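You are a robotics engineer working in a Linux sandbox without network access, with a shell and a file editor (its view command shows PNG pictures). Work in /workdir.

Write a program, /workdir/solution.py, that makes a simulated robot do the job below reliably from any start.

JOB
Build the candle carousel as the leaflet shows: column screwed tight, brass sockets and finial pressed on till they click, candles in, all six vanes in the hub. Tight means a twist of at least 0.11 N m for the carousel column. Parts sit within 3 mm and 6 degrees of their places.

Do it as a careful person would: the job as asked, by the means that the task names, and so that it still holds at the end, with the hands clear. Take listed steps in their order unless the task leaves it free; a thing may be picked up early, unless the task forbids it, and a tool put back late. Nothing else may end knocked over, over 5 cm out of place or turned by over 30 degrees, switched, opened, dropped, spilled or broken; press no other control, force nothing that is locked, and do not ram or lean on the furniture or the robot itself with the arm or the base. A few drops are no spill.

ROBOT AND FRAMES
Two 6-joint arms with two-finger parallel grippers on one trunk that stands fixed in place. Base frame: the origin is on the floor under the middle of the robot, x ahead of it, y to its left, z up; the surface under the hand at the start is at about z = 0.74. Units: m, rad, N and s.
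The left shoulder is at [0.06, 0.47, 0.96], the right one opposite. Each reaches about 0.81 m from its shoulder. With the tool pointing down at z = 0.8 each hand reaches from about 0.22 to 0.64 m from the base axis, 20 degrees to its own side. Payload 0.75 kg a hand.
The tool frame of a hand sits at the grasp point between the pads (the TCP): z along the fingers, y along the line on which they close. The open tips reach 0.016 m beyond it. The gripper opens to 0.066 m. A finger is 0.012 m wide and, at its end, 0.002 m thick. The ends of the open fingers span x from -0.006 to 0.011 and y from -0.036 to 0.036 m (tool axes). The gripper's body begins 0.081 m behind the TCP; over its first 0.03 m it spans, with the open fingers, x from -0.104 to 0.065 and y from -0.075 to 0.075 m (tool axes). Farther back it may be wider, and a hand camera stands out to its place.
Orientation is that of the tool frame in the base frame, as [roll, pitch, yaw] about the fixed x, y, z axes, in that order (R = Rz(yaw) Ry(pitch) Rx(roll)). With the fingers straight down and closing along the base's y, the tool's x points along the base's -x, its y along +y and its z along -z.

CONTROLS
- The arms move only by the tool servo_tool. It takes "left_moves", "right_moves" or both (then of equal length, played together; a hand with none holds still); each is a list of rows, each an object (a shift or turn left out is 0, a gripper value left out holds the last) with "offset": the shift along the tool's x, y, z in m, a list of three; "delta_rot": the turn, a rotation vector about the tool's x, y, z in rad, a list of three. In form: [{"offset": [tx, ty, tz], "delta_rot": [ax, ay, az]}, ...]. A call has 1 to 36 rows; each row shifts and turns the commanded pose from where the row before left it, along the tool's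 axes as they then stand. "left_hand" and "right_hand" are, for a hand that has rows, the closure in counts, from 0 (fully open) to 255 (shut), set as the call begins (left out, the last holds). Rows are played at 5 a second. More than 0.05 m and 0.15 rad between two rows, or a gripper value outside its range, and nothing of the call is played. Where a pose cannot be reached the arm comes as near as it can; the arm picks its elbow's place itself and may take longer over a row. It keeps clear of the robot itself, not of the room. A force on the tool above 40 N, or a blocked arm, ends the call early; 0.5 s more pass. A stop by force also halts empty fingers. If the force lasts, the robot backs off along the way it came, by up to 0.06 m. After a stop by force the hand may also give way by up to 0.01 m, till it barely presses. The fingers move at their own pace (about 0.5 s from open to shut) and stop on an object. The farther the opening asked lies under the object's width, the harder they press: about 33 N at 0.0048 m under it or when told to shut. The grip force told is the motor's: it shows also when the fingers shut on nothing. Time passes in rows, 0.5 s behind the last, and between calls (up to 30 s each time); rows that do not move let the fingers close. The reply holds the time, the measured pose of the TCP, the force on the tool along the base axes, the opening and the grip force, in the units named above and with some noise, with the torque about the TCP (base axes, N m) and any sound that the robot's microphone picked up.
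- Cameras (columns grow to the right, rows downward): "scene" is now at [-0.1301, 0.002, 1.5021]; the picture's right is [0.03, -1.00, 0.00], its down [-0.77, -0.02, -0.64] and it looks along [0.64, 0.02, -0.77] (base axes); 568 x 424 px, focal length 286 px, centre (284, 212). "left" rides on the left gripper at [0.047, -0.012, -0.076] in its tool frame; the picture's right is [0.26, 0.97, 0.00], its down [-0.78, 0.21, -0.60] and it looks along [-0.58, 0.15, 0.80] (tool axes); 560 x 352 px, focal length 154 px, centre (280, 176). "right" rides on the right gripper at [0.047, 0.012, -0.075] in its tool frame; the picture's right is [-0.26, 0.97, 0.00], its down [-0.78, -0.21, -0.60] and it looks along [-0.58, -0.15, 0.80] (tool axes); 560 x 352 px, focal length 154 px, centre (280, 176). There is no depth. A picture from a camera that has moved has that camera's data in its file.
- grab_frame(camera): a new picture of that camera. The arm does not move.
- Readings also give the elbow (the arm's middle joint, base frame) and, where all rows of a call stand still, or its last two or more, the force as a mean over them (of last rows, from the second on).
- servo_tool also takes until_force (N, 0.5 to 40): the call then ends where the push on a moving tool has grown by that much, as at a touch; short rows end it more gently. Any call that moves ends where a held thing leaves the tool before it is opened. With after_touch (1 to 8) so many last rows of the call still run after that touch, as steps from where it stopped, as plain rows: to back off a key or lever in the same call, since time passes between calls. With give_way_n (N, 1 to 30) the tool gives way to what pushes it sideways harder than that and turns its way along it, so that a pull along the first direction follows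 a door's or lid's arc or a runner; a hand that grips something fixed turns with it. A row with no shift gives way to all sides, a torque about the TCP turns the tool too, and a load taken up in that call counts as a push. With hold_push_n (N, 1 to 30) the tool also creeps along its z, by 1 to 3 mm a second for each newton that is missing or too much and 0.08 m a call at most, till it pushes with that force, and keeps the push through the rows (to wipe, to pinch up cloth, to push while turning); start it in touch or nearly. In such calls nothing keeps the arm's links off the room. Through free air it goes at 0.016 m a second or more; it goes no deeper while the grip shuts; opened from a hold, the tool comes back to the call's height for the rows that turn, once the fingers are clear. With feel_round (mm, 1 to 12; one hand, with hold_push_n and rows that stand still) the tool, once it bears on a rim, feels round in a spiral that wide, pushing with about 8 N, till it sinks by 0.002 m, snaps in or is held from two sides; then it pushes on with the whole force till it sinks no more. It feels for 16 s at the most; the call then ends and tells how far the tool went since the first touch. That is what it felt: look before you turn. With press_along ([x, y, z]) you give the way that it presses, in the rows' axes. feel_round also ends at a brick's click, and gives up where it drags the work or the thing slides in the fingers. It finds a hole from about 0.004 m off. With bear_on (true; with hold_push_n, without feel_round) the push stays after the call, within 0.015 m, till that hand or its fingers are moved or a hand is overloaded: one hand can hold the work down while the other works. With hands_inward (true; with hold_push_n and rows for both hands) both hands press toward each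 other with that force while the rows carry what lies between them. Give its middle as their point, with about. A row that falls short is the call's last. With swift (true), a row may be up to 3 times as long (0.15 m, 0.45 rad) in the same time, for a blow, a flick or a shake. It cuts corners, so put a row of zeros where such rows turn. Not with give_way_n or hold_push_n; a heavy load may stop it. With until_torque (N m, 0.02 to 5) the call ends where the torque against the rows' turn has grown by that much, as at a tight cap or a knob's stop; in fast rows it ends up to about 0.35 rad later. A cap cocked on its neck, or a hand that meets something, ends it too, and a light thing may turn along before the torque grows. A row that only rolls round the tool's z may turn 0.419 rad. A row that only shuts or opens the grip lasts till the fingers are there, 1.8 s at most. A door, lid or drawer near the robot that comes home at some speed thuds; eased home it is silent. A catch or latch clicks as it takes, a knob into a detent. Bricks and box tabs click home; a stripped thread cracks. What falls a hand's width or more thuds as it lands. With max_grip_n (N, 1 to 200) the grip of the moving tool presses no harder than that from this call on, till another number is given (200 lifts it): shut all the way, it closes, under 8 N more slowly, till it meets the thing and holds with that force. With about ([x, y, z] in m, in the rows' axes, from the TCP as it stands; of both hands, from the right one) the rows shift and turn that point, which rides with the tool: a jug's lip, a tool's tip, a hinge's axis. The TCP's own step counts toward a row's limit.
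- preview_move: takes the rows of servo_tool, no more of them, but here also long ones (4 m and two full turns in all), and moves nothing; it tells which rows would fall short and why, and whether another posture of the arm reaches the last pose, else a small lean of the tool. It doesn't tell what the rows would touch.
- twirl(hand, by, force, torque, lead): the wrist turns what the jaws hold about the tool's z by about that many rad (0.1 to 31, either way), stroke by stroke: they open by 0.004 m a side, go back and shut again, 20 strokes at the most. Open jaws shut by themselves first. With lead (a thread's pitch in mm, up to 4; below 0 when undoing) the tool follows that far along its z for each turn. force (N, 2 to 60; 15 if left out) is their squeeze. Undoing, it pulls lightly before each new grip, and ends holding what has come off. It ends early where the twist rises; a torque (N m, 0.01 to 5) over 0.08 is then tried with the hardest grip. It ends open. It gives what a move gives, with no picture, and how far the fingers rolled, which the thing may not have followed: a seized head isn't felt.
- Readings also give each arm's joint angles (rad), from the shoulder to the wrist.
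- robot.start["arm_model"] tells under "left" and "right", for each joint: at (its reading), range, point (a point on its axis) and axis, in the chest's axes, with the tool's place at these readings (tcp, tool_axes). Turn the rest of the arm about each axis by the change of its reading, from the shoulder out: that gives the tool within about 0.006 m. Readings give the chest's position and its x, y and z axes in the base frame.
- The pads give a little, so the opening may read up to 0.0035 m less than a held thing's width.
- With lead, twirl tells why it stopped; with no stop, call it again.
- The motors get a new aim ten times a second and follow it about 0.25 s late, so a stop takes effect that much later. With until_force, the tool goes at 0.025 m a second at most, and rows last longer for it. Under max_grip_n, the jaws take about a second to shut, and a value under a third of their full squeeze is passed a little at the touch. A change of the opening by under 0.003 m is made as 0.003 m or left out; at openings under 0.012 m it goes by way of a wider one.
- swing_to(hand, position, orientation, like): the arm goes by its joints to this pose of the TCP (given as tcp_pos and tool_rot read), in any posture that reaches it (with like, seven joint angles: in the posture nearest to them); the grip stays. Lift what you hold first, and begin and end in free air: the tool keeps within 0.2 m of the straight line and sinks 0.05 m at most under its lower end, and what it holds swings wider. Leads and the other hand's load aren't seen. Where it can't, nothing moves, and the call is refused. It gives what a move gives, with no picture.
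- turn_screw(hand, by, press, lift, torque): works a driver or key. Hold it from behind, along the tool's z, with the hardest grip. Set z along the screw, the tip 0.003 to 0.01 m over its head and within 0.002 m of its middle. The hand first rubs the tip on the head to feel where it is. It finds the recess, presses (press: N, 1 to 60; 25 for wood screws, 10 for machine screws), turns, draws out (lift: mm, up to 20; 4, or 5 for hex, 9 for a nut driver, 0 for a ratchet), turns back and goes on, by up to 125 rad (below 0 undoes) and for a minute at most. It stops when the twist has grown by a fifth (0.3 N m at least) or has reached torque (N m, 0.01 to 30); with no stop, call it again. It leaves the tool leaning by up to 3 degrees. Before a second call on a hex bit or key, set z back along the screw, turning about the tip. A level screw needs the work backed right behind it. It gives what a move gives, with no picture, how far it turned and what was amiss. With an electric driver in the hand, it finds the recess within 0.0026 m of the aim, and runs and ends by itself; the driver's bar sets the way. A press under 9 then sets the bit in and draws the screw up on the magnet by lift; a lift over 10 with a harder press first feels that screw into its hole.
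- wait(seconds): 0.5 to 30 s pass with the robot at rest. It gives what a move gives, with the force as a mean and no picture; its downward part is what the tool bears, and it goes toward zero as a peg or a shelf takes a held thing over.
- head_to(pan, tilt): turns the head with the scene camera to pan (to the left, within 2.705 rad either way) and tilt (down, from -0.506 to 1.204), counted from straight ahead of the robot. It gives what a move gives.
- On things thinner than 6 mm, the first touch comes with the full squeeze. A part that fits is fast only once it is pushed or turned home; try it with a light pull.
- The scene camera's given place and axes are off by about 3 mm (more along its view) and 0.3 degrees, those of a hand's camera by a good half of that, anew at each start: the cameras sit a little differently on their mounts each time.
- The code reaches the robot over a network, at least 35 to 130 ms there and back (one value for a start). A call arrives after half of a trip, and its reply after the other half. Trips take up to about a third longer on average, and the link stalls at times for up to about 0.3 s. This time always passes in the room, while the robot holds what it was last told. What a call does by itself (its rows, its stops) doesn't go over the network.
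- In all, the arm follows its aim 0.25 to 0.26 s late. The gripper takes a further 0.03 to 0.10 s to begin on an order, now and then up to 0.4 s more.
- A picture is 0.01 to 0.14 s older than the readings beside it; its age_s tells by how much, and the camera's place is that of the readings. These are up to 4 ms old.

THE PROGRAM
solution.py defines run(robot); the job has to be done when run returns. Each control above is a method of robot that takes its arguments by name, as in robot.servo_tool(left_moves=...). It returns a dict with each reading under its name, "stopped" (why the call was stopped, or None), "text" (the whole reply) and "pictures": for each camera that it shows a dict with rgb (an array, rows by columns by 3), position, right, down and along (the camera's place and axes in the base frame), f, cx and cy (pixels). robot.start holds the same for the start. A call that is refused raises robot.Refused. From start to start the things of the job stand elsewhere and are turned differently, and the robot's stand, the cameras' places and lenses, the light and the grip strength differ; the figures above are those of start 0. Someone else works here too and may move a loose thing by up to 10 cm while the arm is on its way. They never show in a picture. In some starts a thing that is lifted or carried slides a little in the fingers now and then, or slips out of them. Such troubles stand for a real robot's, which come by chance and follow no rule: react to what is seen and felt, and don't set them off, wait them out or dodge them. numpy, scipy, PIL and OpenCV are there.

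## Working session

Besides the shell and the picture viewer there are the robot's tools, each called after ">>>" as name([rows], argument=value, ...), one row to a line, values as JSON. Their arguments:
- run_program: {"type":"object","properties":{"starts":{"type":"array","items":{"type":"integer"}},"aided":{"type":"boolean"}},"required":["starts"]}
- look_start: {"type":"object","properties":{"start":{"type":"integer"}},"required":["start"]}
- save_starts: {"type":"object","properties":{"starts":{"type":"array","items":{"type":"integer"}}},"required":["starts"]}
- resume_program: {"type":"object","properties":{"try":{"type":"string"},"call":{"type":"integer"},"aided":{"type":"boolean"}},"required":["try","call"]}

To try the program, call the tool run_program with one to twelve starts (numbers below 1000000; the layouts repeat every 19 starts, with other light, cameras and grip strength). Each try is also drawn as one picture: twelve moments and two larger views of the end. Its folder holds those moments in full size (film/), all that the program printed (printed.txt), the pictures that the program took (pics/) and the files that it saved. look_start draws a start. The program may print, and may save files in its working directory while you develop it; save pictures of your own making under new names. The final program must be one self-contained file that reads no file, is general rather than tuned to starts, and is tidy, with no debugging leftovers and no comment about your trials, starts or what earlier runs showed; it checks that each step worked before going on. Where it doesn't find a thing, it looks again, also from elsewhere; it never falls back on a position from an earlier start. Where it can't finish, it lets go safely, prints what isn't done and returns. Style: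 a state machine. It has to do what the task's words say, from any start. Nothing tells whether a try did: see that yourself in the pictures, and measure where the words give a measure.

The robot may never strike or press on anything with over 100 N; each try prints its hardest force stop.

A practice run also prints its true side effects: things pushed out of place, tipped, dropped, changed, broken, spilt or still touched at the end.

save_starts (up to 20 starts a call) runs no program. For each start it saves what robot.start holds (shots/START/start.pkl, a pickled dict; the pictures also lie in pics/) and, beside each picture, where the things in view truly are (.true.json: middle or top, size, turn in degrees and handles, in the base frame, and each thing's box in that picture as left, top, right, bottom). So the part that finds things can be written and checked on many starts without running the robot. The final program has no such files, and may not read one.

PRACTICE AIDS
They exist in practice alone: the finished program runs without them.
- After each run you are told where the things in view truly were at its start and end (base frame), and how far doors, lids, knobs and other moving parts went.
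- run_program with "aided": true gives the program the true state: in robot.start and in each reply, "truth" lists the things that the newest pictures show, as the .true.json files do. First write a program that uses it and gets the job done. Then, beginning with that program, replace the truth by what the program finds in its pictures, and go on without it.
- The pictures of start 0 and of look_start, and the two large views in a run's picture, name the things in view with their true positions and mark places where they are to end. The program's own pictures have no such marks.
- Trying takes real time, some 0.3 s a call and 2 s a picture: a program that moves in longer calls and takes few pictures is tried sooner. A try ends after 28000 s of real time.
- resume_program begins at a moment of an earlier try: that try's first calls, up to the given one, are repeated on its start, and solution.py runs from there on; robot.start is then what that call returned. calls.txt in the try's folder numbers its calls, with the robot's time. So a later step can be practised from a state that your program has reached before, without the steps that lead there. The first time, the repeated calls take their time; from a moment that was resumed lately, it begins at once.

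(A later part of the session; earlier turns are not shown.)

```bash
cd /workdir/dev; cat ma_bench.py m7_way.py
```

```text
# ------------------------------------------------------ the things in view

FAMILIES = (('hub',), ('candle',), ('vane',), ('column',), ('socket', 'finial'))
UPRIGHT = (0.004, 0.004, 0.001, 0.003, 0.003, 0.1)


class Bench:
    """What is known of the things on the table, and the looking that keeps it so."""

    def __init__(self, body, rng):
        self.body, self.rng, self.palette = body, rng, Palette()
        self.mat, self.fixtures, self.loose = None, [], []
        self.parts = carousel(np.eye(4))
        self.foot, self.built, self.begun = self.parts[0], self.parts[:1], set()

    def things(self, without=None):
        return [thing for thing in self.fixtures + self.built + self.loose if thing is not without]

    def space(self, without=None):
        return Space(self.body.gripper, self.mat, self.things(without))

    def around(self, thing, riders=()):
        """The shapes and poses of the other things near one."""
        return [(other.shape, other.T) for other in self.things(thing) if other not in riders
                and other.shape.depth_outside(apply(inv(other.T), thing.middle)) < thing.shape.radius + 0.1]

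    def free_slots(self):
        return [part for part in self.parts if part not in self.built]

    def missing(self):
        """The kinds of the parts whose whereabouts are not known."""
        kinds = collections.Counter(part.kind for part in self.parts)
        kinds.subtract(thing.kind for thing in self.built + self.loose)
        return list(kinds.elements())

    def look_over(self, space, centre, half, count):
        """Pictures by both hands of a stretch of the table, given in the mat's frame."""
        low, high = np.maximum(centre - half, (-0.21, -0.48)), np.minimum(centre + half, (0.26, 0.58))
        spots = box(*(np.arange(a, b + 0.001, 0.03) for a, b in zip(low, high)), (0,))
        views = []
        for arm in sorted(self.body.arms.values(), key=lambda arm: arm is not self.body.busy):
            own = spots[spots[:, 1] * arm.chain.side < 0.12]
            if len(own) > 0.3 * len(spots):
                postures = lookouts(arm, space, apply(self.mat.T, own), count, self.rng, self.mat.T[2, 3] + 0.12)
                views += self.body.look_from(arm, postures, space)
        return views

    def survey(self):
        """Find the mat, calibrate the arms on pictures of it, and find what stands and lies there."""
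        body, level = self.body, TABLE_HEIGHT + MAT_THICKNESS
        scene = View('scene', body.robot.grab_frame(camera='scene')['pictures']['scene'])
        mat = self.mat = Thing('mat', self.find_mat(scene, level))
        pixels = np.stack(np.meshgrid(*map(np.arange, scene.near.shape[::-1])), -1)
        scene.near[apply(inv(mat.T), scene.on_level(pixels, TABLE_HEIGHT))[..., 0] < -0.23] = 0
        racks = Thing('racks', np.eye(4), mat)
        self.fixtures = [racks, Thing('other kit', np.eye(4), mat), Thing('trunk', np.eye(4))]
        likely = [Thing('leaflet', shift(0.16, y, -MAT_THICKNESS), mat) for y in (-0.15, 0.15)] \
            + [Thing('candle', T, mat) for T in RACK_PLACES['candle']]
        views = self.look_over(Space(body.gripper, mat, self.fixtures + likely), np.zeros(2), 1.0, 14)
        body.rig.calibrate([scene] + views)
        mat.place = levelled(refine(mat.shape, mat.T, views, reach=(12, 9, 7, 5, 4, 3, 2), spread=(0.02, 0.05)).T, level)
        self.palette.balance([scene] + views, mat.T)
        self.find_foot(views)
        polish(body.rig, [scene] + views, [[mat, racks], [self.foot]])
        for arm in body.arms.values():
            arm.goal = arm.q
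        guess = mat.T @ shift(0.23, 0, -MAT_THICKNESS)
        fit = find_level(self.palette, [scene] + views, SHAPES['leaflet'], guess, (0.1, 0.35), 0.3, self.rng)
        self.fixtures.append(Thing('leaflet', fit.T))
        self.search(views, np.zeros(2), 1.0)

    def find_mat(self, scene, level):
        """The mat's pose. Its colour is taken from one stretch ahead of the robot after another."""
        fits = []
        for x, y in ((0.44, 0.0), (0.52, 0.1), (0.48, -0.12)):
            T = shift(x, y, level)
            for reach in ((0.15, 0.3), (0.06, 0.15)):
                self.palette.balance([scene], T)
                T = find_level(self.palette, [scene], SHAPES['mat'], T, reach, 0.15, self.rng).T
            fits.append(self.fit_mat(T, [scene], (3, 2, 1.5)))
        return max(fits, key=lambda fit: fit.score).T

    @staticmethod
    def fit_mat(T, views, reach):
        return refine(SHAPES['mat'], T, views, (), [(SHAPES['racks'], np.eye(4))], reach, (0.02, 0.02, 1e-4, 1e-4, 1e-4, 0.05))

    def find_foot(self, views):
        fit = find_level(self.palette, views, self.foot.shape, self.mat.T, (0.2, 0.35), 0, self.rng)
        T = turn_to_pins(self.palette, views, fit.T)
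        self.foot.place = levelled(alike(T, self.foot.T, 4), self.mat.T[2, 3])

    def searcher(self, views, centre, half, without=None):
        low, high = np.maximum(centre - half, (-0.24, -0.6)), np.minimum(centre + half, (0.29, 0.58))
        corners = apply(self.mat.T, box(*zip(low, high), (-0.009, 0.051)))
        return Search(self.palette, views, self.mat, self.things(without), corners.min(0), corners.max(0), self.rng)

    def search(self, views, centre, half):
        """Look for the missing parts within a stretch of the table."""
        search = self.searcher(views, centre, half)
        for family in FAMILIES:
            kinds = [kind for kind in self.missing() if kind in family]
            if kinds:
                seeds = [(kinds[0], self.mat.T @ T) for T in RACK_PLACES.get(kinds[0], ())]
                fits = search.find(kinds, seeds)
                for fit in fits:
                    self.enter(Thing(fit.kind, fit.T))
                log('found', [(fit.kind, round(fit.worth, 2)) for fit in fits], 'of', len(kinds))  #dev

    def enter(self, thing):
        """List a part that has been found: as built if it stands in a slot, else as loose."""
        slot = next((slot for slot in self.parts if slot.kind == thing.kind and norm(slot.middle - thing.middle) < 0.007
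                     and angle_between(slot.T[:3, 2], thing.T[:3, 2]) < 0.3), None)
        if slot is None:
            self.loose.append(thing)
        while slot and slot not in self.built:
            self.built.append(slot)
            slot = slot.host

    def seek(self, place, half, count):
        """Take new pictures around a place, and look in them for the missing parts."""
        centre = apply(inv(self.mat.T), place)[:2]
        views = self.look_over(self.space(), centre, half, count)
        self.refit_mat(views)
        self.search(views, centre, half + 0.05)

    def refit_mat(self, views):
        """Follow the mat, with all that lies on it, if it has been shifted."""
        fit = self.fit_mat(self.mat.T, views, (16, 12, 9, 6, 4, 3, 2, 1.5))
        if fit.score < 0.45:
            far = find_level(self.palette, views, self.mat.shape, self.mat.T, (0.08, 0.08), 0.15, self.rng)
            fit = max(fit, self.fit_mat(far.T, views, (9, 6, 4, 3, 2, 1.5)), key=lambda other: other.score + 0.04 * (other is fit))
        log('mat', round(fit.score, 2), round(fit.seen), change(self.mat.T, fit.T, self.foot.shape))  #dev
        T = levelled(fit.T, self.mat.T[2, 3])
        if fit.score > 0.33 and norm(apply(T, self.mat.shape.corners) - apply(self.mat.T, self.mat.shape.corners)).max() > 0.004:
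            for thing in self.loose + [self.foot]:
                if np.all(abs(apply(inv(self.mat.T), thing.middle)[:2]) < MAT_HALF):
                    thing.place = T @ inv(self.mat.T) @ thing.T
            self.mat.place = T

    def refit(self, thing, views):
        """Bring a loose part's pose up to date from close pictures; false if they do not show it there."""
        if thing is self.foot:
            return self.refit_built(thing, views)
        search = self.searcher(views, apply(inv(self.mat.T), thing.middle)[:2], thing.shape.radius + 0.035, thing)
        fits = [search.fit(thing.kind, thing.T[None], ())]
        if fits[0].worth < 1.3 or thing.shape.radius < 0.03:
            fits += [search.fit(thing.kind, search.guesses(thing.shape, cells, [1000, 700, 500, 500]))
                     for cells in itertools.islice(search.leads(thing.shape), 1)]
        fit = max(fits[:1] + list(filter(search.apart, fits[1:])), key=lambda fit: fit.worth + 0.02 * (fit is fits[0]))
        log('refit', thing.kind, [round(f.worth, 2) for f in fits], change(thing.T, fit.T, thing.shape))  #dev
        note('refit', views, [(thing.shape, fit.T)])  #dev
        if fit.worth < credible(thing.shape):
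            return False
        thing.place = alike(fit.T, thing.T, thing.shape.order)
        return True

    def fit_built(self, part, views, guesses=None):
        """The best fit for a part of the carousel from some guesses; by default, from where it should be."""
        sockets = [other for other in self.built if other.host is part and other.kind == 'socket']
        others, riders = self.around(part, sockets), [(socket.shape, socket.place) for socket in sockets]
        return max((refine(part.shape, T, views, others, riders, (5, 4, 3, 2, 1.5, 1.2), UPRIGHT)
                    for T in ([part.T] if guesses is None else guesses)), key=lambda fit: fit.score * min(fit.seen, 60))

    def shows(self, slot, views):
        """Whether pictures show a part in a slot. Where they leave doubt, what was thought before holds."""
        fit = self.fit_built(slot, views)
        log('audit', slot.kind, slot in self.built, round(fit.score, 2), round(fit.seen), change(slot.T, fit.T, slot.shape), truth(slot))  #dev
        if slot in self.built:
            return fit.score > 0.27 or fit.seen < 30
        return fit.score > 0.42 and fit.seen > 30 and norm(fit.T[:3, 3] - slot.T[:3, 3]) < 0.004

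    def refit_built(self, part, views):
        """Bring the carousel's pose up to date from close pictures of one of its parts.
        False if they do not show the part, or if it may have turned from one slot to the next."""
        self.foot.place = levelled(self.foot.T, self.mat.T[2, 3])
        guesses = part.T @ turn(2, {'hub': np.linspace(-0.45, 0.45, 7), 'foot': [0, -0.1, 0.1]}.get(part.kind, [0]))
        fit = self.fit_built(part, views, guesses)
        if fit.score < 0.5:
            fit = self.fit_built(part, views, [fit.T, *np.vstack(shift(ring(0.006, 0, 6))[:, None] @ guesses)])
        log('built', part.kind, round(fit.score, 2), round(fit.seen), change(part.T, fit.T, part.shape), truth(Thing(part.kind, fit.T)))  #dev
        note('built', views, [(part.shape, fit.T)])  #dev
        if fit.score < 0.35 or fit.seen < 15:
            return False
        spin = spin_toward(part.T, fit.T) if part.shape.order else 0.0
        self.foot.place = shift(fit.T[:3, 3] - part.T[:3, 3]) @ self.foot.T
        part.place = part.place @ turn(2, spin)
        return abs(spin) < 0.3 or not any(other.host is part for other in self.built)

    def follow_spin(self, hub, view):
        """Bring the hub's turn up to date from one close picture."""
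        fit = self.fit_built(hub, [view], hub.T @ turn(2, [0, -0.1, 0.1]))
        log('spin', round(fit.score, 2), round(fit.seen), change(hub.T, fit.T, hub.shape), truth(Thing('hub', fit.T)))  #dev
        if fit.score > 0.4 and fit.seen > 20:
            hub.place = hub.place @ turn(2, spin_toward(hub.T, fit.T))

    def align(self, slot, views):
        """Turn the hub so that slots like this one line up with a vane that is seen on it."""
        host = slot.host
        axis = [(part.shape, part.T) for part in self.built if part.kind in ('column', 'hub')]
        fit = max((refine(slot.shape, T, views, axis, reach=(6, 4, 2.5, 1.5), spread=UPRIGHT)
                   for T in host.T @ turn(2, np.arange(48) * np.pi / 24) @ slot.place), key=lambda fit: fit.score * min(fit.seen, 60))
        seen, due = (np.arctan2(*apply(inv(host.T) @ T, slot.shape.middle)[1::-1]) for T in (fit.T, slot.T))
        log('align', slot.kind, round(fit.score, 2), round(fit.seen), deg(wrap(seen - due, 2 * np.pi / host.shape.order)))  #dev
        if fit.score > 0.38:
            host.place = host.place @ turn(2, wrap(seen - due, 2 * np.pi / host.shape.order))

    def refind_carousel(self):
        """Look for the carousel anew, with the turn of its foot and its hub, and see what is on it."""
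        space, centre = self.space(), self.foot.middle
        arm = self.body.busy or min(self.body.arms.values(), key=lambda arm: norm(arm.chain.shoulder - centre))
        targets = np.vstack([centre + ring(0.1, 0, 8)] + [part.middle for part in self.built])
        self.audit(self.body.look_from(arm, lookouts(arm, space, targets, 6, self.rng, centre[2] + 0.1, 0.028), space))

    def audit(self, views):
        self.refit_mat(views)
        before = self.foot.T
        self.find_foot(views)
        fit = self.fit_built(self.foot, views, [before, *self.foot.T @ turn(2, np.linspace(-0.27, 0.27, 7))])
        self.foot.place = levelled(fit.T, self.mat.T[2, 3])
        log('built', 'foot', round(fit.score, 2), round(fit.seen), change(before, fit.T, self.foot.shape), truth(self.foot))  #dev
        self.begun |= {part.kind for part in self.built + self.free_slots()[:1]}
        slots = [slot for slot in self.parts[1:] if slot.kind in self.begun]
        for slot in {slot.kind: slot for slot in slots}.values():
            if slot.kind == 'hub':
                self.refit_built(slot, views)
            elif slot.kind == 'vane':
                self.align(slot, views)
        there = [self.foot]
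        for slot in reversed(slots):
            if slot in there or self.shows(slot, views):
                there += [slot, slot.host]
        self.built = [part for part in self.parts if part in there]
        note('audit', views, [(part.shape, part.T) for part in self.built])  #dev

# ------------------------------------------------------ routes and lookouts

def strain(chain, q, spare=0.04):
    """How awkward postures are; infinite where the arm cannot take them with an angle to spare."""
    with np.errstate(invalid='ignore'):
        cost = (np.maximum(0, 0.9 - q[..., 2]) / 0.45) ** 2 + (np.maximum(0, 0.6 - q[..., 4]) / 0.3) ** 2 \
            + (np.maximum(0, q[..., 4] - 1.8) / 0.3) ** 2 + 0.3 * np.maximum(0, abs(q[..., 3]) - 1.2) ** 2 \
            + (np.maximum(0, q[..., 2] - 2.4) / 0.3) ** 2 + 0.02 * q[..., 5] ** 2
        fine = chain.allowed(q, spare) & (q[..., 2] > 0.36 + 1.5 * spare) & (q[..., 4] > 0.18 + spare) & (abs(q[..., 0]) < 1.9)
    return np.where(fine, cost, np.inf)


def route(arm, space, goal, rng, slope, margin=0.022):
    """Postures to pass on a clear way to a goal posture; None if there is none.
    From the little room that there may be at its ends, the room must grow at a slope up to the margin."""
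    chain, ends = arm.chain, np.array([arm.goal, goal])
    room = np.minimum(list(space.gaps(chain, ends, arm.opening, arm.load)), 0.01 + 0.06 * slope)
    levers = np.array([0.55, 0.55, 0.35, 0.12, 0.2, 0.11])

    def apart(a, b):
        return norm((a[:, None] - b) * levers)

    def clear(postures):
        needs = np.minimum(margin, np.min(room + slope * apart(postures, ends), 1) - 0.003)
        return all(gap >= need for gap, need in zip(space.gaps(chain, postures, arm.opening, arm.load), needs))

    def between(a, b):
        count = int(norm((b - a) * levers) / 0.012) + 1
        return a + rng.permutation(np.arange(0.5, count))[:, None] / count * (b - a)

    if clear(between(*ends)):
        return ends[1:]
    sizes = np.linspace(0.06, 1, 30)[:, None, None]
    steps = sizes * rng.uniform([-0.1, -0.1, 0.05], [0.1, 0.1, 0.3], (30, 2, 3))
    shifted = chain.inverse(shift(np.vstack([steps, steps * [1.6, 1.6, 0.15]])) @ chain.forward(ends))
    drawn_in = np.linspace(*ends, 3) + sizes * rng.uniform([-0.35, -0.9, -0.1, 0, 0, 0], [0.35, -0.1, 0.7, 0, 0, 0], (30, 3, 6))
    vias = np.vstack([shifted[np.isfinite(strain(chain, shifted))], *np.clip(drawn_in, chain.LOW + 0.15, chain.HIGH - 0.05)])
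    stops = np.array([*ends] + [q for q in vias if clear(q[None])])
    lengths, checked = apart(stops, stops) + 0.04, set()
    for _ in range(1500):
        before, way = csgraph.dijkstra(lengths, indices=1, return_predecessors=True)[1], [0]
        if before[0] < 0:
            break
        while way[-1] != 1:
            way.append(before[way[-1]])
        for a, b in zip(way, way[1:]):
            if (a, b) not in checked and not clear(between(stops[a], stops[b])):
                lengths[a, b] = lengths[b, a] = np.inf
                lengths[:, [a, b]] += 0.02
                break
            checked.add((a, b))
        else:
            return stops[way[1:]]
    return None


def sight(arm, tools, targets):
    """For tool poses, the targets' offsets from the camera and whether it would see them."""
    cameras = tools @ arm.seat
    local = apply(inv(cameras), targets)
    lens = arm.lens()
    pixels = local[..., :2] / np.maximum(local[..., 2:], 1e-3) * lens.f + lens.centre
    inside = np.all(abs(pixels - lens.centre) < lens.centre - 12, -1)
    if arm.load:
        shape, H = arm.load
        inside &= ~shape.hides(H, arm.seat[:3, 3], apply(inv(tools), targets).reshape(-1, 3)).reshape(inside.shape)
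    return targets - cameras[:, None, :3, 3], inside & lens.sees(pixels, local[..., 2])


def tour(arm, postures):
    """The postures in a short order, from where the arm is."""
    order = [arm.goal]
    while postures:
        order.append(postures.pop(int(np.argmin(norm((np.array(postures) - order[-1]) * [3, 3, 2, 1, 1, 1])))))
    return order[1:]


def glances(arm, space, T, targets, count, rng):
    """Postures near a tool pose, with the tool turned the same, whose pictures fix the targets' place best."""
    tools = T @ shift(rng.uniform([-0.06, -0.06, -0.07], [0.05, 0.06, 0.0], (400, 3)))
    postures = arm.chain.inverse(tools)
    keep = strain(arm.chain, postures) < strain(arm.chain, arm.chain.inverse(T)) + 1
    postures, (offsets, seen) = postures[keep], sight(arm, tools[keep], targets)
    way = unit(offsets.mean(1))
    gains = (seen.mean(1) ** 2 / norm(offsets.mean(1)) ** 2)[:, None, None] * (np.eye(3) - way[:, :, None] * way[:, None])
    known, chosen, free = 0.5 * np.eye(3), [], np.ones(len(postures), bool)
    while len(chosen) < count and free.any():
        best = np.where(free, np.trace(np.linalg.inv(known + gains), axis1=1, axis2=2), np.inf).argmin()
        free[best] = False
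        if next(space.gaps(arm.chain, postures[best][None], arm.opening, arm.load)) > 0.016:
            free &= norm(way - way[best]) > 0.12
            known = known + gains[best]
            chosen.append(postures[best])
    return tour(arm, chosen)


def lookouts(arm, space, targets, count, rng, lowest, margin=0.03):
    """Postures whose pictures together cover the targets, in a short order."""
    chain, n = arm.chain, 2500
    aims = targets[rng.integers(len(targets), size=n)]
    radial = np.arctan2(*(aims - chain.shoulder)[:, 1::-1].T)
    tools = hand_pose(aims, radial + rng.uniform(-1, 1, n), rng.uniform(0, 0.75, n), rng.uniform(-np.pi, np.pi, n))
    rays = unit(np.c_[rng.uniform(-0.7, 0.7, n), rng.uniform(-0.9, -0.2, n), np.ones(n)]) * rng.uniform(0.17, 0.36, (n, 1))
    tools = tools @ shift(-apply(arm.seat, rays))
    postures = chain.inverse(tools)
    keep = (strain(chain, postures) < 1.0) & (tools[:, 2, 3] > lowest)
    tools, postures = tools[keep], postures[keep]
    offsets, seen = sight(arm, tools, targets)
    detail = seen * np.maximum(0, -unit(offsets)[..., 2]) ** 2 * (0.2 / np.maximum(norm(offsets), 0.2)) ** 2
    covered, chosen, open_ = np.full(len(targets), 0.15), [], np.ones(len(tools), bool)
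    while len(chosen) < count and open_.any():
        best = np.where(open_, np.sum(1 / covered - 1 / (covered + detail), 1), -1).argmax()
        open_[best] = False
        if next(space.gaps(chain, postures[best][None], arm.opening, arm.load)) >= margin:
            open_ &= norm(tools[:, :3, 3] - tools[best, :3, 3]) > 0.04
            covered += detail[best]
            chosen.append(postures[best])
    return tour(arm, chosen)


class Body:
    """Both arms. One works while the other waits out at its side."""

    def __init__(self, robot, rng):
        self.robot, self.rng, self.rig, self.gripper = robot, rng, Rig(robot.start), Gripper()
        self.arms, self.busy = {hand: Arm(robot, hand, self.rig, self.gripper) for hand in HANDS}, None

    @staticmethod
    def waiting_posture(arm):
        return arm.chain.inverse(hand_pose([0.25, -0.66 * arm.chain.side, 1.05], -0.7 * arm.chain.side, 0.1))

    def travel(self, arm, posture, space, **options):
        if self.busy is not arm:
            self.park(space)
            arm.resync()
        self.busy = arm
        if not np.isfinite(strain(arm.chain, posture, 0)):
            raise Trouble('a pose is out of reach')
        for slope in (0.25, 0.1, 0.03):
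            stops = route(arm, space, posture, self.rng, slope)
            if stops is not None:
                if slope < 0.25: log('route slope', slope)  #dev
                path = [q for a, b in zip([arm.goal, *stops], stops) for q in [*arm.sweep(a, b), b]]
                return arm.follow(path[:-1], **options)
        raise Trouble('there is no clear way')

    def park(self, space):
        if self.busy:
            self.travel(self.busy, self.waiting_posture(self.busy), space)
            self.busy = None

    def look_from(self, arm, postures, space):
        views = []
        for posture in postures:
            self.travel(arm, posture, space, rest=2)
            views.append(arm.look())
        return views
```

```bash
cd /workdir/dev; cat m6_arm.py m5_parts.py m4_world.py hooks.py
```

```text
# -------------------------------------------------------------------- arms

class Trouble(Exception):
    """A step did not go as it was meant to."""


class Arm:
    """Moves one arm in true joint angles, allowing for reading errors and the joints' play."""

    STIFFNESS = np.array([43.0, 265.0, 227.0, 60.0, 60.0, 10.0])
    SCATTER = np.array([0.7, 3.0, 4.0, 2.0, 2.5, 2.0]) / 1000
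    PLAY = np.array([[-2.3, -24.4, -13.5, -2.3, -3, -2], [2.3, -0.8, -1.5, 2.3, 3, 2]]) / 1000
    JOINT_SETS = np.array(list(itertools.product((0, 1), repeat=6)))

    def __init__(self, robot, hand, rig, gripper):
        self.robot, self.hand, self.rig, self.gripper = robot, hand, rig, gripper
        self.chain = rig.chain[hand]
        self.heading, self.lag, self.heard = np.zeros(6), np.zeros(6), ''
        self.depths, self.sample, self.load, self.pace = {}, robot.start['pictures'][hand], None, 1.0
        self.note(robot.start)
        self.aim, self.goal = read_pose(robot.start, hand), self.q

    def note(self, reply):
        self.reply = reply
        self.heard += ''.join(word for word in ('snap', 'click') if word in reply.get('text', ''))
        self.readings = read_joints(reply, self.hand)
        self.opening = reply[self.hand + '_gripper_width']
        self.force = np.array(reply.get(self.hand + '_mean force', reply[self.hand + '_ft_force']))
        return reply

    @property
    def T(self):
        return self.chain.correction(self.readings) @ read_pose(self.reply, self.hand)

    @property
    def q(self):
        rough = self.readings + self.chain.offsets(self.readings)
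        fine = self.chain.inverse_near(self.T, rough)
        return fine if np.all(abs(fine - rough) < 0.01) else rough

    @property
    def play(self):
        """The least and the most that the joints' aims can differ from them while they stay at rest."""
        return self.PLAY - np.outer([0.028, 0.006], np.eye(6)[1]) * max(np.sin(self.goal[1] + 0.2), 0)

    @property
    def empty(self):
        return self.opening < 0.004

    @property
    def seat(self):
        return self.chain.seat @ pose(self.chain.error[6:9], self.chain.error[9:12])

    def lens(self, picture=None):
        """A view of this hand's camera that knows what the fingers now hide."""
        view = View(self.hand, picture or self.sample, self.readings, round(self.opening / 5e-4) * 5e-4)
        if view.opening not in self.depths:
            self.depths = dict(list(self.depths.items())[-5:])
            self.depths[view.opening] = self.gripper.finger_depths(view, self.seat)
        view.near = self.depths[view.opening]
        return view

    def look(self):
        view = self.lens(self.robot.grab_frame(camera=self.hand)['pictures'][self.hand])
        view.T, view.hiders = self.rig.true_camera(view), [(self.load[0], self.T @ self.load[1])] if self.load else []
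        return view

    def rows(self, aims):
        """Rows that take the commanded pose through these true joint angles."""
        if not np.all(self.chain.allowed(aims, -0.05)):
            raise Trouble('a pose is out of reach')
        rows = []
        for T in self.chain.forward(aims - self.chain.offsets(aims)):
            start = self.aim
            count = int(max(norm(T[:3, 3] - start[:3, 3]) / 0.048, norm(rotvec(T @ inv(start))) / 0.147)) + 1
            for k in range(count):
                step = inv(self.aim) @ blend(start, T, (k + 1) / count)
                offset, spin = step[:3, 3].round(4), rotvec(step).round(3)
                self.aim = self.aim @ pose(offset, spin)
                rows.append({'offset': offset.tolist(), 'delta_rot': spin.tolist()})
        return rows

    def send(self, rows, opening=None, **options):
        if opening is not None:
            options[self.hand + '_hand'] = int(np.clip(np.interp(opening, [0, 0.0015, 0.066], [255, 252, 0]), 0, 255))
        for first in range(0, len(rows), 36):
            self.note(self.robot.servo_tool(**{self.hand + '_moves': rows[first:first + 36]}, **options))
            if self.reply['stopped']:
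                self.aim, self.goal = read_pose(self.reply, self.hand), self.q
                raise Trouble(self.reply['stopped'])
        return self.reply

    def rest(self, count=1, **options):
        return self.send([{'offset': [0, 0, 0]}] * count, **options)

    def follow(self, path, trim=0.0, rest=0, **options):
        """Run along true joint angles through free air, leading each joint by its play."""
        aims = []
        for q in path:
            self.heading, self.goal = np.where(abs(q - self.goal) > 0.0015, np.sign(q - self.goal), self.heading), q
            self.lag = self.play.mean(0) + 0.45 * self.heading * np.ptp(self.play, axis=0) + trim
            aims.append(q + self.lag)
        return self.send(self.rows(np.array(aims)) + [{'offset': [0, 0, 0]}] * rest, **options)

    def line(self, A, B, step=0.02):
        """True joint angles along the straight way between two poses."""
        count = int(max(norm(B[:3, 3] - A[:3, 3]) / step, norm(rotvec(B @ inv(A))) / 0.12)) + 1
        return self.chain.inverse(np.array([blend(A, B, (k + 1) / count) for k in range(count)]))

    def sweep(self, a, b):
        """True joint angles along the straight way between two postures."""
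        fine = a + np.linspace(0, 1, 41)[:, None] * (b - a)
        T = self.chain.forward(fine)
        cost = np.maximum(norm(np.diff(T[:, :3, 3], axis=0)) / 0.04, norm(rotvec(T[1:] @ inv(T[:-1]))) / 0.135)
        cost = np.r_[0, np.cumsum(np.maximum(cost, abs(b - a).max() / 40 / 0.16) + 1e-9)] / (self.pace if self.load else 1)
        count = int(cost[-1]) + 1
        return a + np.interp(np.arange(1, count + 1) / count * cost[-1], cost, np.linspace(0, 1, 41))[:, None] * (b - a)

    def glide(self, T, step=0.02, **options):
        return self.follow(self.line(self.chain.forward(self.goal), T, step), **options)

    def ease(self, *poses):
        """Glide from pose to pose, making up each time for what was missed the time before."""
        self.anchor()
        trim = 0.0
        for T in poses:
            self.glide(T, 0.012, trim=trim, rest=2)
            trim = trim + 0.8 * np.clip(self.goal - self.q, -0.02, 0.02)

    def rates(self, point):
        """How a point of the tool frame moves and turns with each joint (6 x 6)."""
        T, moved = self.chain.forward(self.q), self.chain.forward(self.q + 1e-6 * np.eye(6))
        return np.c_[apply(moved, point) - apply(T, point), rotvec(moved @ inv(T))].T / 1e-6

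    def nudge(self, change, lead=0.0, rest=2):
        """Change some joints a little; the others get aims in the middle of their play, which holds them."""
        before, heading = self.q, np.sign(change)
        self.lag = self.play.mean(0) + 0.5 * heading * np.ptp(self.play, axis=0)
        aim = before + change + self.lag + lead
        self.send(self.rows(aim[None]) + [{'offset': [0, 0, 0]}] * rest)
        self.goal, self.heading = self.q, heading
        return self.q - before

    def settle(self, T, point=Gripper.TIP, within=(0.0004, 0.0012, 0.015), tries=14):
        """Bring a point of the tool frame onto its mark at T, within (across, up, turn)."""
        weight, leads = 1 / np.repeat(within, (2, 1, 3)), np.zeros((3, 6))
        for attempt in range(tries + 1):
            miss = np.r_[apply(T, point) - apply(self.T, point), rotvec(T @ inv(self.T))] * weight
            if max(norm(miss[:2]), abs(miss[2]), norm(miss[3:])) < 1 + 0.1 * attempt:
                break
            if norm(self.force) > 20:
                raise Trouble('the hand has met something')
            if attempt == tries:
                break
            if attempt % 5 == 4:
                self.anchor()
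            J = self.rates(point) * weight[:, None] * self.SCATTER
            options = J * self.JOINT_SETS[:, None]
            across = np.swapaxes(options, 1, 2)
            changes = np.linalg.solve(across @ options + 0.003 * np.eye(6), (across @ miss)[..., None])[..., 0]
            cost = norm(changes @ J.T - miss) ** 2 + 0.003 * norm(changes) ** 2 + 0.3 * self.JOINT_SETS @ np.sum(J * J, 0)
            change = (changes * self.JOINT_SETS)[1 + cost[1:].argmin()] * self.SCATTER
            ways = np.sign(change).astype(int), np.arange(6)
            short = change - self.nudge(change, leads[ways])
            leads[ways] += 0.3 * (change != 0) * np.clip(short, -3 * self.SCATTER, 3 * self.SCATTER)
        return miss / weight

    def sink(self, point, level, first=0.0025, push=0.003):
        """Lower a point of the tool frame by the shoulder alone, to a level or till it trails its aim by `push`. Gives its place."""
        aim = height = apply(self.T, point)[2]
        steps = itertools.chain([first], itertools.repeat(0.0025))
        while height > level + 0.0005 and height - aim < push:
            aim = max(min(aim, height) - next(steps), level - push - 0.0001)
            self.nudge(np.eye(6)[1] * (aim - height) / self.rates(point)[2, 1])
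            height = apply(self.T, point)[2]
        return apply(self.T, point)

    def lift(self, point, level):
        """Raise a point of the tool frame to a level by the shoulder alone."""
        for extra in (0.0005, 0.0015, 0.003, 0.005):
            short = level - apply(self.T, point)[2]
            if short > 0.0005:
                self.nudge(np.eye(6)[1] * (short + extra) / self.rates(point)[2, 1])

    def steer(self, aim, steps, rest):
        """Take the joints' aims evenly from where they are to new ones."""
        before = self.chain.inverse_near(self.aim, self.readings)
        before = before + self.chain.offsets(before)
        self.send(self.rows(np.linspace(before, aim, steps + 1)[1:]) + [{'offset': [0, 0, 0]}] * rest)

    def bear(self, T, force=(0, 0, 0), point=Gripper.TIP, steps=2, rest=1):
        """Go on to T with the lag that the joints now have, bearing on a point with a force."""
        q = self.chain.inverse(T)
        rates = (apply(self.chain.forward(q + 1e-5 * np.eye(6)), point) - apply(T, point)) / 1e-5
        self.steer(q + self.lag + rates @ np.asarray(force, float) / self.STIFFNESS, steps, rest)
        self.goal = q

    def press(self, axis, most):
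        """Press down harder and harder, keeping the fingertips over a point: up to a force, or less after a click."""
        T = self.T
        for force in (5, 10, 15, 20, 24, 28, 31, 34, 37, 40):
            drift = apply(self.T, Gripper.TIP) - axis
            T = shift(*(-0.6 * drift[:2]), self.T[2, 3] - T[2, 3]) @ T
            self.bear(T, -force * EZ, rest=2)
            log('press', force, mm(apply(self.T, Gripper.TIP) - axis), self.force, mm(self.opening), deg(angle_between(self.T[:3, 2], -EZ)), self.heard)  #dev
            if max(norm(self.force), 0.76 * force) > (0.7 * most if self.heard else most):
                break
        self.nudge(np.zeros(6), rest=1)

    def roll(self, T, force):
        """Turn the wrist on to a pose while bearing down with a force."""
        q = self.chain.inverse(T)
        aim = q + self.play.mean(0)
        aim[1] = q[1] + self.play[1, 1] - force * self.rates(np.zeros(3))[2, 1] / self.STIFFNESS[1]
        self.steer(aim, 4, 2)
        self.goal = self.q

    def resync(self):
        """Start afresh from where the arm is."""
        self.goal = self.q
        q = self.q + self.play.mean(0)
        self.aim = self.chain.forward(q - self.chain.offsets(q))
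        self.anchor()

    def anchor(self):
        """Set the commanded pose outright, since a long chain of relative rows lets it wander."""
        with contextlib.suppress(self.robot.Refused):
            self.note(self.robot.swing_to(hand=self.hand, position=self.aim[:3, 3].tolist(),
                                          orientation=Rotation.from_matrix(self.aim[:3, :3]).as_euler('xyz').tolist(),
                                          like=np.insert(self.readings, 2, 0).tolist()))

# ------------------------------------------------------------------- parts

def vane_blade():
    outline = [(36.3, 7.6), (92.5, 18.7), (99.3, 15.85), (103.7, 9.35)]
    flat = np.array([(x, side * y, z) for x, y in outline for side in (-1, 1) for z in (-1.45, 1.45)])
    return apply(shift(0, 0, 5.9) @ turn(0, np.radians(28.5)), flat)


TABLE_HEIGHT, MAT_THICKNESS, MAT_HALF = 0.74, 0.010, np.array([0.16, 0.39])
FOOT_HEIGHT, FOOT_RADIUS = 0.018, 0.081
PIN_PLACES = [pose((0.062 * np.cos(a), 0.062 * np.sin(a), FOOT_HEIGHT)) for a in np.pi / 4 + np.arange(4) * np.pi / 2]
VANE_PLACES = [turn(2, a) @ shift(0.01635, 0, 0.02) for a in np.arange(6) * np.pi / 3]
DROOP = turn(1, np.radians(3))
RACK_PLACES = {'vane': [shift(x, y, 0.0145) @ DROOP for x in (-0.135, 0.02) for y in (0.17, 0.245, 0.32)],
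               'candle': [shift(x, -0.33, 0.0) for x in (-0.105, -0.035, 0.035, 0.105)]}
SLOTS = {'column': ('foot', [shift(0, 0, FOOT_HEIGHT)]), 'socket': ('foot', PIN_PLACES), 'candle': ('socket', [shift(0, 0, 0.0103)]),
         'hub': ('column', [shift(0, 0, 0.14)]), 'vane': ('hub', [T @ DROOP for T in VANE_PLACES]),
         'finial': ('column', [shift(0, 0, 0.170)])}
VANE_SWEEP = lathe(*itertools.product((0.092, 0.107, 0.122), (0.01, 0.032)), count=160)
SQUARE = np.array([[1, 1, 0], [-1, 1, 0], [-1, -1, 0], [1, -1, 0]])

SHAPES = {
    'foot': Shape([('dark', lathe((85, 0), (85, 13.6), (80.8, 18), count=72)),
                   ('brass', lathe((3.9, 18), (3.9, 28.5), (2.8, 29.7), count=12))]
                  + [('brass', lathe((2.8, 18), (3.0, 23), (2.0, 24.2), count=12, centre=1000 * T[:2, 3]))
                     for T in PIN_PLACES], spacing=2.5, order=4),
    'column': Shape([('wood', lathe((15, 0), (15, 14), (11, 20))), ('wood', lathe((11, 20), (11, 95))),
                     ('wood', lathe((11, 95), (13.7, 102), (9, 110))), ('wood', lathe((9, 110), (9, 138))),
                     ('brass', lathe((8, 138), (8, 140))), (None, lathe((2.25, 140), (2.25, 179), (1, 180.3), count=12))],
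                    [(ring(4, 0, 16), -EZ)], 2.0),
    'socket': Shape([('brass', lathe((9, 0), (9, 8))), ('brass', lathe((9, 7), (15, 9.3), (15, 10.3))),
                     ('brass', lathe((9.85, 10.3), (9.85, 24.9)))],
                    [(ring(6.8, 24.9), EZ), (ring(3.1, 0, 16), -EZ)], 1.0),
    'candle': Shape([('red', lathe((6.5, 0), (6.5, 61), (1.8, 71), count=24)), (None, lathe((0.9, 71), (0.9, 79), count=6))]),
    'hub': Shape([('dark', lathe((27.55, 0), (27.55, 20), count=6, phase=np.pi / 6))],
                 [(apply(T, SQUARE * 0.0039) * 1000, EZ) for T in VANE_PLACES] + [(ring(2.2, 20, 16), EZ)], 1.2, order=6),
    'vane': Shape([('cream', vane_blade()), ('wood', box((-4.4, 39.7), (-4.9, 4.9), (0, 11.5))),
                   ('wood', box((-4, 4), (-4, 4), (-13, 0)))], order=1),
    'finial': Shape([('brass', lathe((7.6, 0), (7.6, 15.3), (6.15, 19), (2.35, 24), (0.4, 26)))],
                    [(ring(3.2, 0, 16), -EZ)], 1.0),
    'mat': Shape([('green', box((-160, 160), (-390, 390), (-10, 0)))], spacing=8),
    'racks': Shape([('wood', box((x - 12.5, x + 12.5), (157.5, 332.5), (0, 14))) for x in (-135, 20)]
                   + [('wood', box((-125, 125), (-349, -311), (0, 16))), ('wood', lathe((3, 0), (3, 10), count=8, centre=(108, -151)))],
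                   spacing=2.5),
    'leaflet': Shape([('cream', slabs((1.5, (0, 150), (-210, 210)), (261, (150,), (-210, 210))))], spacing=6),
    'other kit': Shape([(None, box((72, 300), (430, 750), (-10, 0))), (None, box((130, 300), (445, 750), (0, 130)))], spacing=7),
    'trunk': Shape([(None, box((145, 175), (-700, 700), (760, 840)))], spacing=10),
}


class Thing:
    """A part or fixture, loose at a pose or riding at a place on its host."""

    def __init__(self, kind, place, host=None):
        self.kind, self.shape, self.place, self.host = kind, SHAPES[kind], place, host

    @property
    def T(self):
        return self.place if self.host is None else self.host.T @ self.place

    @property
    def middle(self):
        return apply(self.T, self.shape.middle)


def carousel(T):
    """The finished carousel on a foot at T, in the order of building."""
    parts = [Thing('foot', T)]
    for kind, (host_kind, places) in SLOTS.items():
        parts += [Thing(kind, place, host) for host in parts if host.kind == host_kind for place in places]
    return parts


def heights(mat, points):
    """How high points lie over the table, or over the mat at its pose."""
    local = apply(inv(mat), points)
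    return local[..., 2] + MAT_THICKNESS * ((abs(local[..., 0]) > MAT_HALF[0]) | (abs(local[..., 1]) > MAT_HALF[1]))


class Space:
    """The room around the things, as they stand at one moment."""

    def __init__(self, gripper, mat, things):
        self.gripper, self.mat = gripper, mat.T
        points = [apply(mat.T, mat.shape.points)] + [apply(t.T, t.shape.skin) for t in things if t is not mat]
        points += [apply(hub.T, VANE_SWEEP) for hub in {t.host for t in things if t.kind == 'vane' and t.host}]
        self.points = np.vstack(points).astype(np.float32)
        self.tall = self.points[self.points[:, 2] > self.mat[2, 3] + 0.06]

    def part_gap(self, shape, T):
        near = self.points[norm(self.points - apply(T, shape.middle).astype(np.float32)) < shape.radius + 0.03]
        return shape.field(apply(inv(T), near)).min(initial=0.03)

    def gaps(self, chain, postures, opening, load=None):
        """The least clearance of the arm, and of a load (shape, pose in the tool), at each posture."""
        outline = np.vstack(self.gripper.fingers(opening))
        for elbow, wrist, tool in zip(*chain.frames(postures)):
            local = (self.points - tool[:3, 3].astype(np.float32)) @ tool[:3, :3].astype(np.float32)
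            local = local[(abs(local[:, 0] + 0.02) < 0.13) & (abs(local[:, 1]) < 0.11) & (abs(local[:, 2] + 0.1) < 0.16)]
            local[:, 1] *= chain.side
            hand = np.minimum(self.gripper.finger_gap(local, opening), self.gripper.body(local))
            link = wrist[:3, 3] - elbow[:3, 3]
            along = np.clip((self.tall - elbow[:3, 3]) @ link / (link @ link), 0, 1)
            gap = min((hand + 0.035 * np.minimum(local[:, 2], 0)).min(initial=0.03),
                      norm(self.tall - elbow[:3, 3] - along[:, None] * link).min(initial=1) - Gripper.FOREARM - 0.01,
                      heights(self.mat, apply(tool, outline)).min() + 0.002,
                      heights(self.mat, apply(tool, self.gripper.bulk)).min() - 0.004)
            if load is not None:
                shape, T = load[0], tool @ load[1]
                gap = min(gap, self.part_gap(shape, T), heights(self.mat, apply(T, shape.corners)).min())
            yield gap

# --------------------------------------------------------------- clearance

def slabs(*layers):
    return np.vstack([box(xs, ys, (z,)) for z, xs, ys in layers])


class Gripper:
    """The right hand's bulk in its tool frame; a finger is given from its tip's inner face outward."""

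    TIP = np.array([0.003, 0.0, 0.016])
    WIDEST = 0.066
    FINGER = slabs((16, (-2.5, 8.5), (0, 1.8)), (-50, (-25, 26), (7, 10)), (-33, (-16, 17), (28,)),
                   (-44, (-21, 17), (35,)), (-58, (-27, 17), (35,)), (-78, (-27, 20), (9, 31))) / 1000
    BODY = [p / 1000 for p in (
        box((-26, 24), (-77, 77), (-102, -77)),
        slabs((-70, (40, 58), (-6, 28)), (-82, (20, 66), (-6, 28)), (-100, (20, 62), (-6, 28))),
        slabs((-94, (-102, -92), (-25, 25)), (-120, (-113, -40), (-25, 25)), (-140, (-80, -40), (-25, 25))),
        box((-42, 20), (-27, 27), (-135, -86)), lathe((43, -135), (43, -225), count=12))]
    FOREARM = 0.04

    def __init__(self):
        self.finger, self.body = Field([self.FINGER], 0.001, 0.04), Field(self.BODY, 0.003, 0.04)
        self.finger_planes = planes_of(self.FINGER)
        self.bulk = np.vstack(self.BODY + [self.BODY[1] * [1, -1, 1]])

    def fingers(self, opening):
        return [(self.FINGER + [0, opening / 2, 0]) * [1, side, 1] for side in (-1, 1)]

    def finger_gap(self, local, opening):
        return self.finger(np.stack([local[..., 0], abs(local[..., 1]) - opening / 2, local[..., 2]], -1))

    def finger_depths(self, view, seat):
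        """For each pixel of a hand camera, the depth at which a finger hides what lies beyond."""
        height, width = view.rgb.shape[:2]
        pixels = np.stack(np.meshgrid(np.arange(0.5, width, 2), np.arange(0.5, height, 2)), -1)
        rays = np.dstack([(pixels - view.centre) / view.f, np.ones(pixels.shape[:2])]) @ seat[:3, :3].T
        depth = np.full(pixels.shape[:2], np.inf, np.float32)
        for side in (-1, 1):
            mirror = np.array([1, side, 1])
            enter, leave = ray_spans(self.finger_planes, seat[:3, 3] * mirror - [0, view.opening / 2, 0], rays * mirror)
            depth = np.where((enter < leave) & (leave > 0), np.minimum(depth, enter), depth)
        depth[-12:] = 0
        return cv2.resize(ndimage.minimum_filter(depth, 3).astype(np.float32), (width, height), interpolation=cv2.INTER_NEAREST)
"""dev hooks, injected into lib"""
import pickle, time, os, sys, io
import numpy as np, cv2
import lib
from lib import *
from sheet import sheet
exec(open('/workdir/dev/rec.py').read().replace("if extra: print(","if extra: log("))
class G: robot=None; f=None; t0=time.time(); quiet=False; stop=None; pics=True; echo=False; skip=()
def log(*a):
    if G.f is None: G.f=open('log.txt','a')
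    line=f"{getattr(G.robot,'n',0)} "+' '.join(str(x) for x in a).replace('np.float64','').replace('  ',' ').replace('[ ','[')
    G.f.write(line+'\n'); G.f.flush()
    if G.echo: print(line)
def change(A,B,shape):
    if not shape.order: B=alike(B,A,0)
    return f"d{mm(B[:3,3]-A[:3,3])} r{deg(rotvec(B@inv(A)))}"
def draw(view,items,scale=3,centre=None,size=60):
    c=view.project(apply(items[0][1],items[0][0].middle) if centre is None else centre)[0]
    M=np.array([[scale,0,scale*(size-c[0])],[0,scale,scale*(size-c[1])]],float)
    im=cv2.warpAffine(view.rgb,M,(int(2*size*scale),)*2,flags=cv2.INTER_CUBIC)
    for k,(sh,T) in list(enumerate(items))[::-1]:
        X,px,*_=seen_edges(sh,T,view,[],most=200)
        for p in px@M[:,:2].T+M[:,2]: cv2.circle(im,tuple(np.rint(p*16).astype(int)),8,[(0,255,255),(255,0,255),(0,255,0),(80,80,255)][k%4],-1,cv2.LINE_AA,4)
    return im
def note(tag,views,items):
    if not G.pics or not views: return
    os.makedirs('n',exist_ok=True); ims=[]
    for v in views[:4]:
        sh,T=items[0]; c=apply(T,sh.middle); size=float(np.clip(1.25*sh.radius*v.f/max(norm(c-v.eye),.03),40,170)); ims.append(draw(v,items,150/size,c,size))
    sheet(ims,4 if len(ims)>3 else len(ims),f"n/{G.robot.n:04d}_{tag}.jpg")
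def describe(B):
    if not B.leg: return 'NONE'
    if B.leg.rough: L=B.leg; W=B.part.T@L.grip; return f"ROUGH {L.hand} {L.cost:.1f} @{mm(apply(inv(B.bench.mat.T),B.part.middle)[:2])} open {mm(L.opening)} lean {deg(angle_between(W[:3,2],-EZ))} y {L.grip[:3,1].round(2)}"
    steps,poses,costs=B.planner.steps; g=B.planner.grips[B.part.kind]; o=[]
    for p,k,c,s in steps:
        W=poses[p]@g.poses[c,s]
        o.append(f"{'LR'[k]}{deg(angle_between(W[:3,2],-EZ)):.0f}"+('' if p==1 else f"@{mm(apply(inv(B.bench.mat.T),poses[p][:3,3])[:2]).round().astype(int)}t{deg(angle_between(poses[p][:3,2],EZ)):.0f}")+f"({costs[p,k,c,s]:.1f})")
    return f"{B.leg.cost:.1f} w{mm(B.leg.width)} "+' '.join(o)
class Pk(pickle.Pickler):
    def persistent_id(s,o):
        if isinstance(o,Shape): return ('shape',[k for k,v in SHAPES.items() if v is o][0])
        if o is G.robot and o is not None: return ('robot',)
        if isinstance(o,Gripper): return ('gripper',)
        if isinstance(o,Planner): return ('planner',)
def dump(B,state,path):
    keep=[(a.depths,) for a in B.body.arms.values()]
    for a in B.body.arms.values(): a.depths={}
    for v in getattr(B,'views',[]): v.cache={}
    with open(path,'wb') as f: Pk(f).dump((B,state,G.robot.n))
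    for a,k in zip(B.body.arms.values(),keep): a.depths=k[0]
def restore(path,robot):
    g=Gripper()
    class Un(pickle.Unpickler):
        def persistent_load(s,i): return SHAPES[i[1]] if i[0]=='shape' else {'robot':robot,'gripper':g,'planner':None}[i[0]]
    B,state,n=Un(open(path,'rb')).load(); [a.__dict__.setdefault('pace',1.0) for a in B.body.arms.values()]; B.planner=Planner(B.body.rig,g,B.rng); B.bench.__dict__.setdefault('begun',set()); B.moved=collections.Counter(getattr(B,'moved',())); B.__dict__.setdefault('stuck',[]); [B.__dict__.setdefault(k,v) for k,v in dict(tidy=B.sited,doubt=False,moved=set(),misses=[],unseen=np.zeros(3),jams=0,seated={s:True for s in B.bench.built}).items()]
    if robot is not None: robot.n=n
    G.robot=robot
    return B,state
def checkpoint(B,state):
    name=state.__name__; log('==',name,B.part.kind if B.part else '',f'{time.time()-G.t0:.0f}s')
    if name in('choose','mount','screw','inspect','recover') and G.pics: os.makedirs('s',exist_ok=True); dump(B,name,f's/{G.robot.n:04d}_{name}.pkl')
    if name=='choose' and B.sited and int(os.getcwd().split('start')[-1].split('/')[0] if 'start' in os.getcwd() else -1) in G.skip:
        be=B.bench; be.parts=[p for p in be.parts if p.kind not in('socket','candle')]
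    if G.stop and G.stop(B,name): raise Stop()
class Stop(Exception): pass
def truth(thing):
    L=[t for t in getattr(G.robot,'truth',None) or [] if thing.kind in t['name'].split()[-1]]
    if not L: return ''
    t=min(L,key=lambda t:norm(np.array(t['centre'])-thing.middle))
    return f"TRUE d{mm(np.array(t['centre'])-thing.middle)} tilt {t['tilt']}/{deg(angle_between(thing.T[:3,2],EZ)):.0f}"+(f" yaw {t['yaw']:.0f}/{deg(np.arctan2(thing.T[1,0],thing.T[0,0])):.0f}" if thing.shape.order else '')
for k in ('truth','log','note','change','describe','checkpoint','mm','deg'): setattr(lib,k,globals()[k])
def start(robot,path=None,stop=None):
    G.robot=robot=Recorder(robot,1 if path else 0); G.stop=stop
    try:
        if path: B,state=restore('/workdir/runs/'+path,robot); B.run(getattr(B,state))
        else: Builder(robot).run()
    except Stop: print('stopped at',robot.n)
    print('calls',robot.n,f'{time.time()-G.t0:.0f}s cpu {time.process_time():.0f}s')
```

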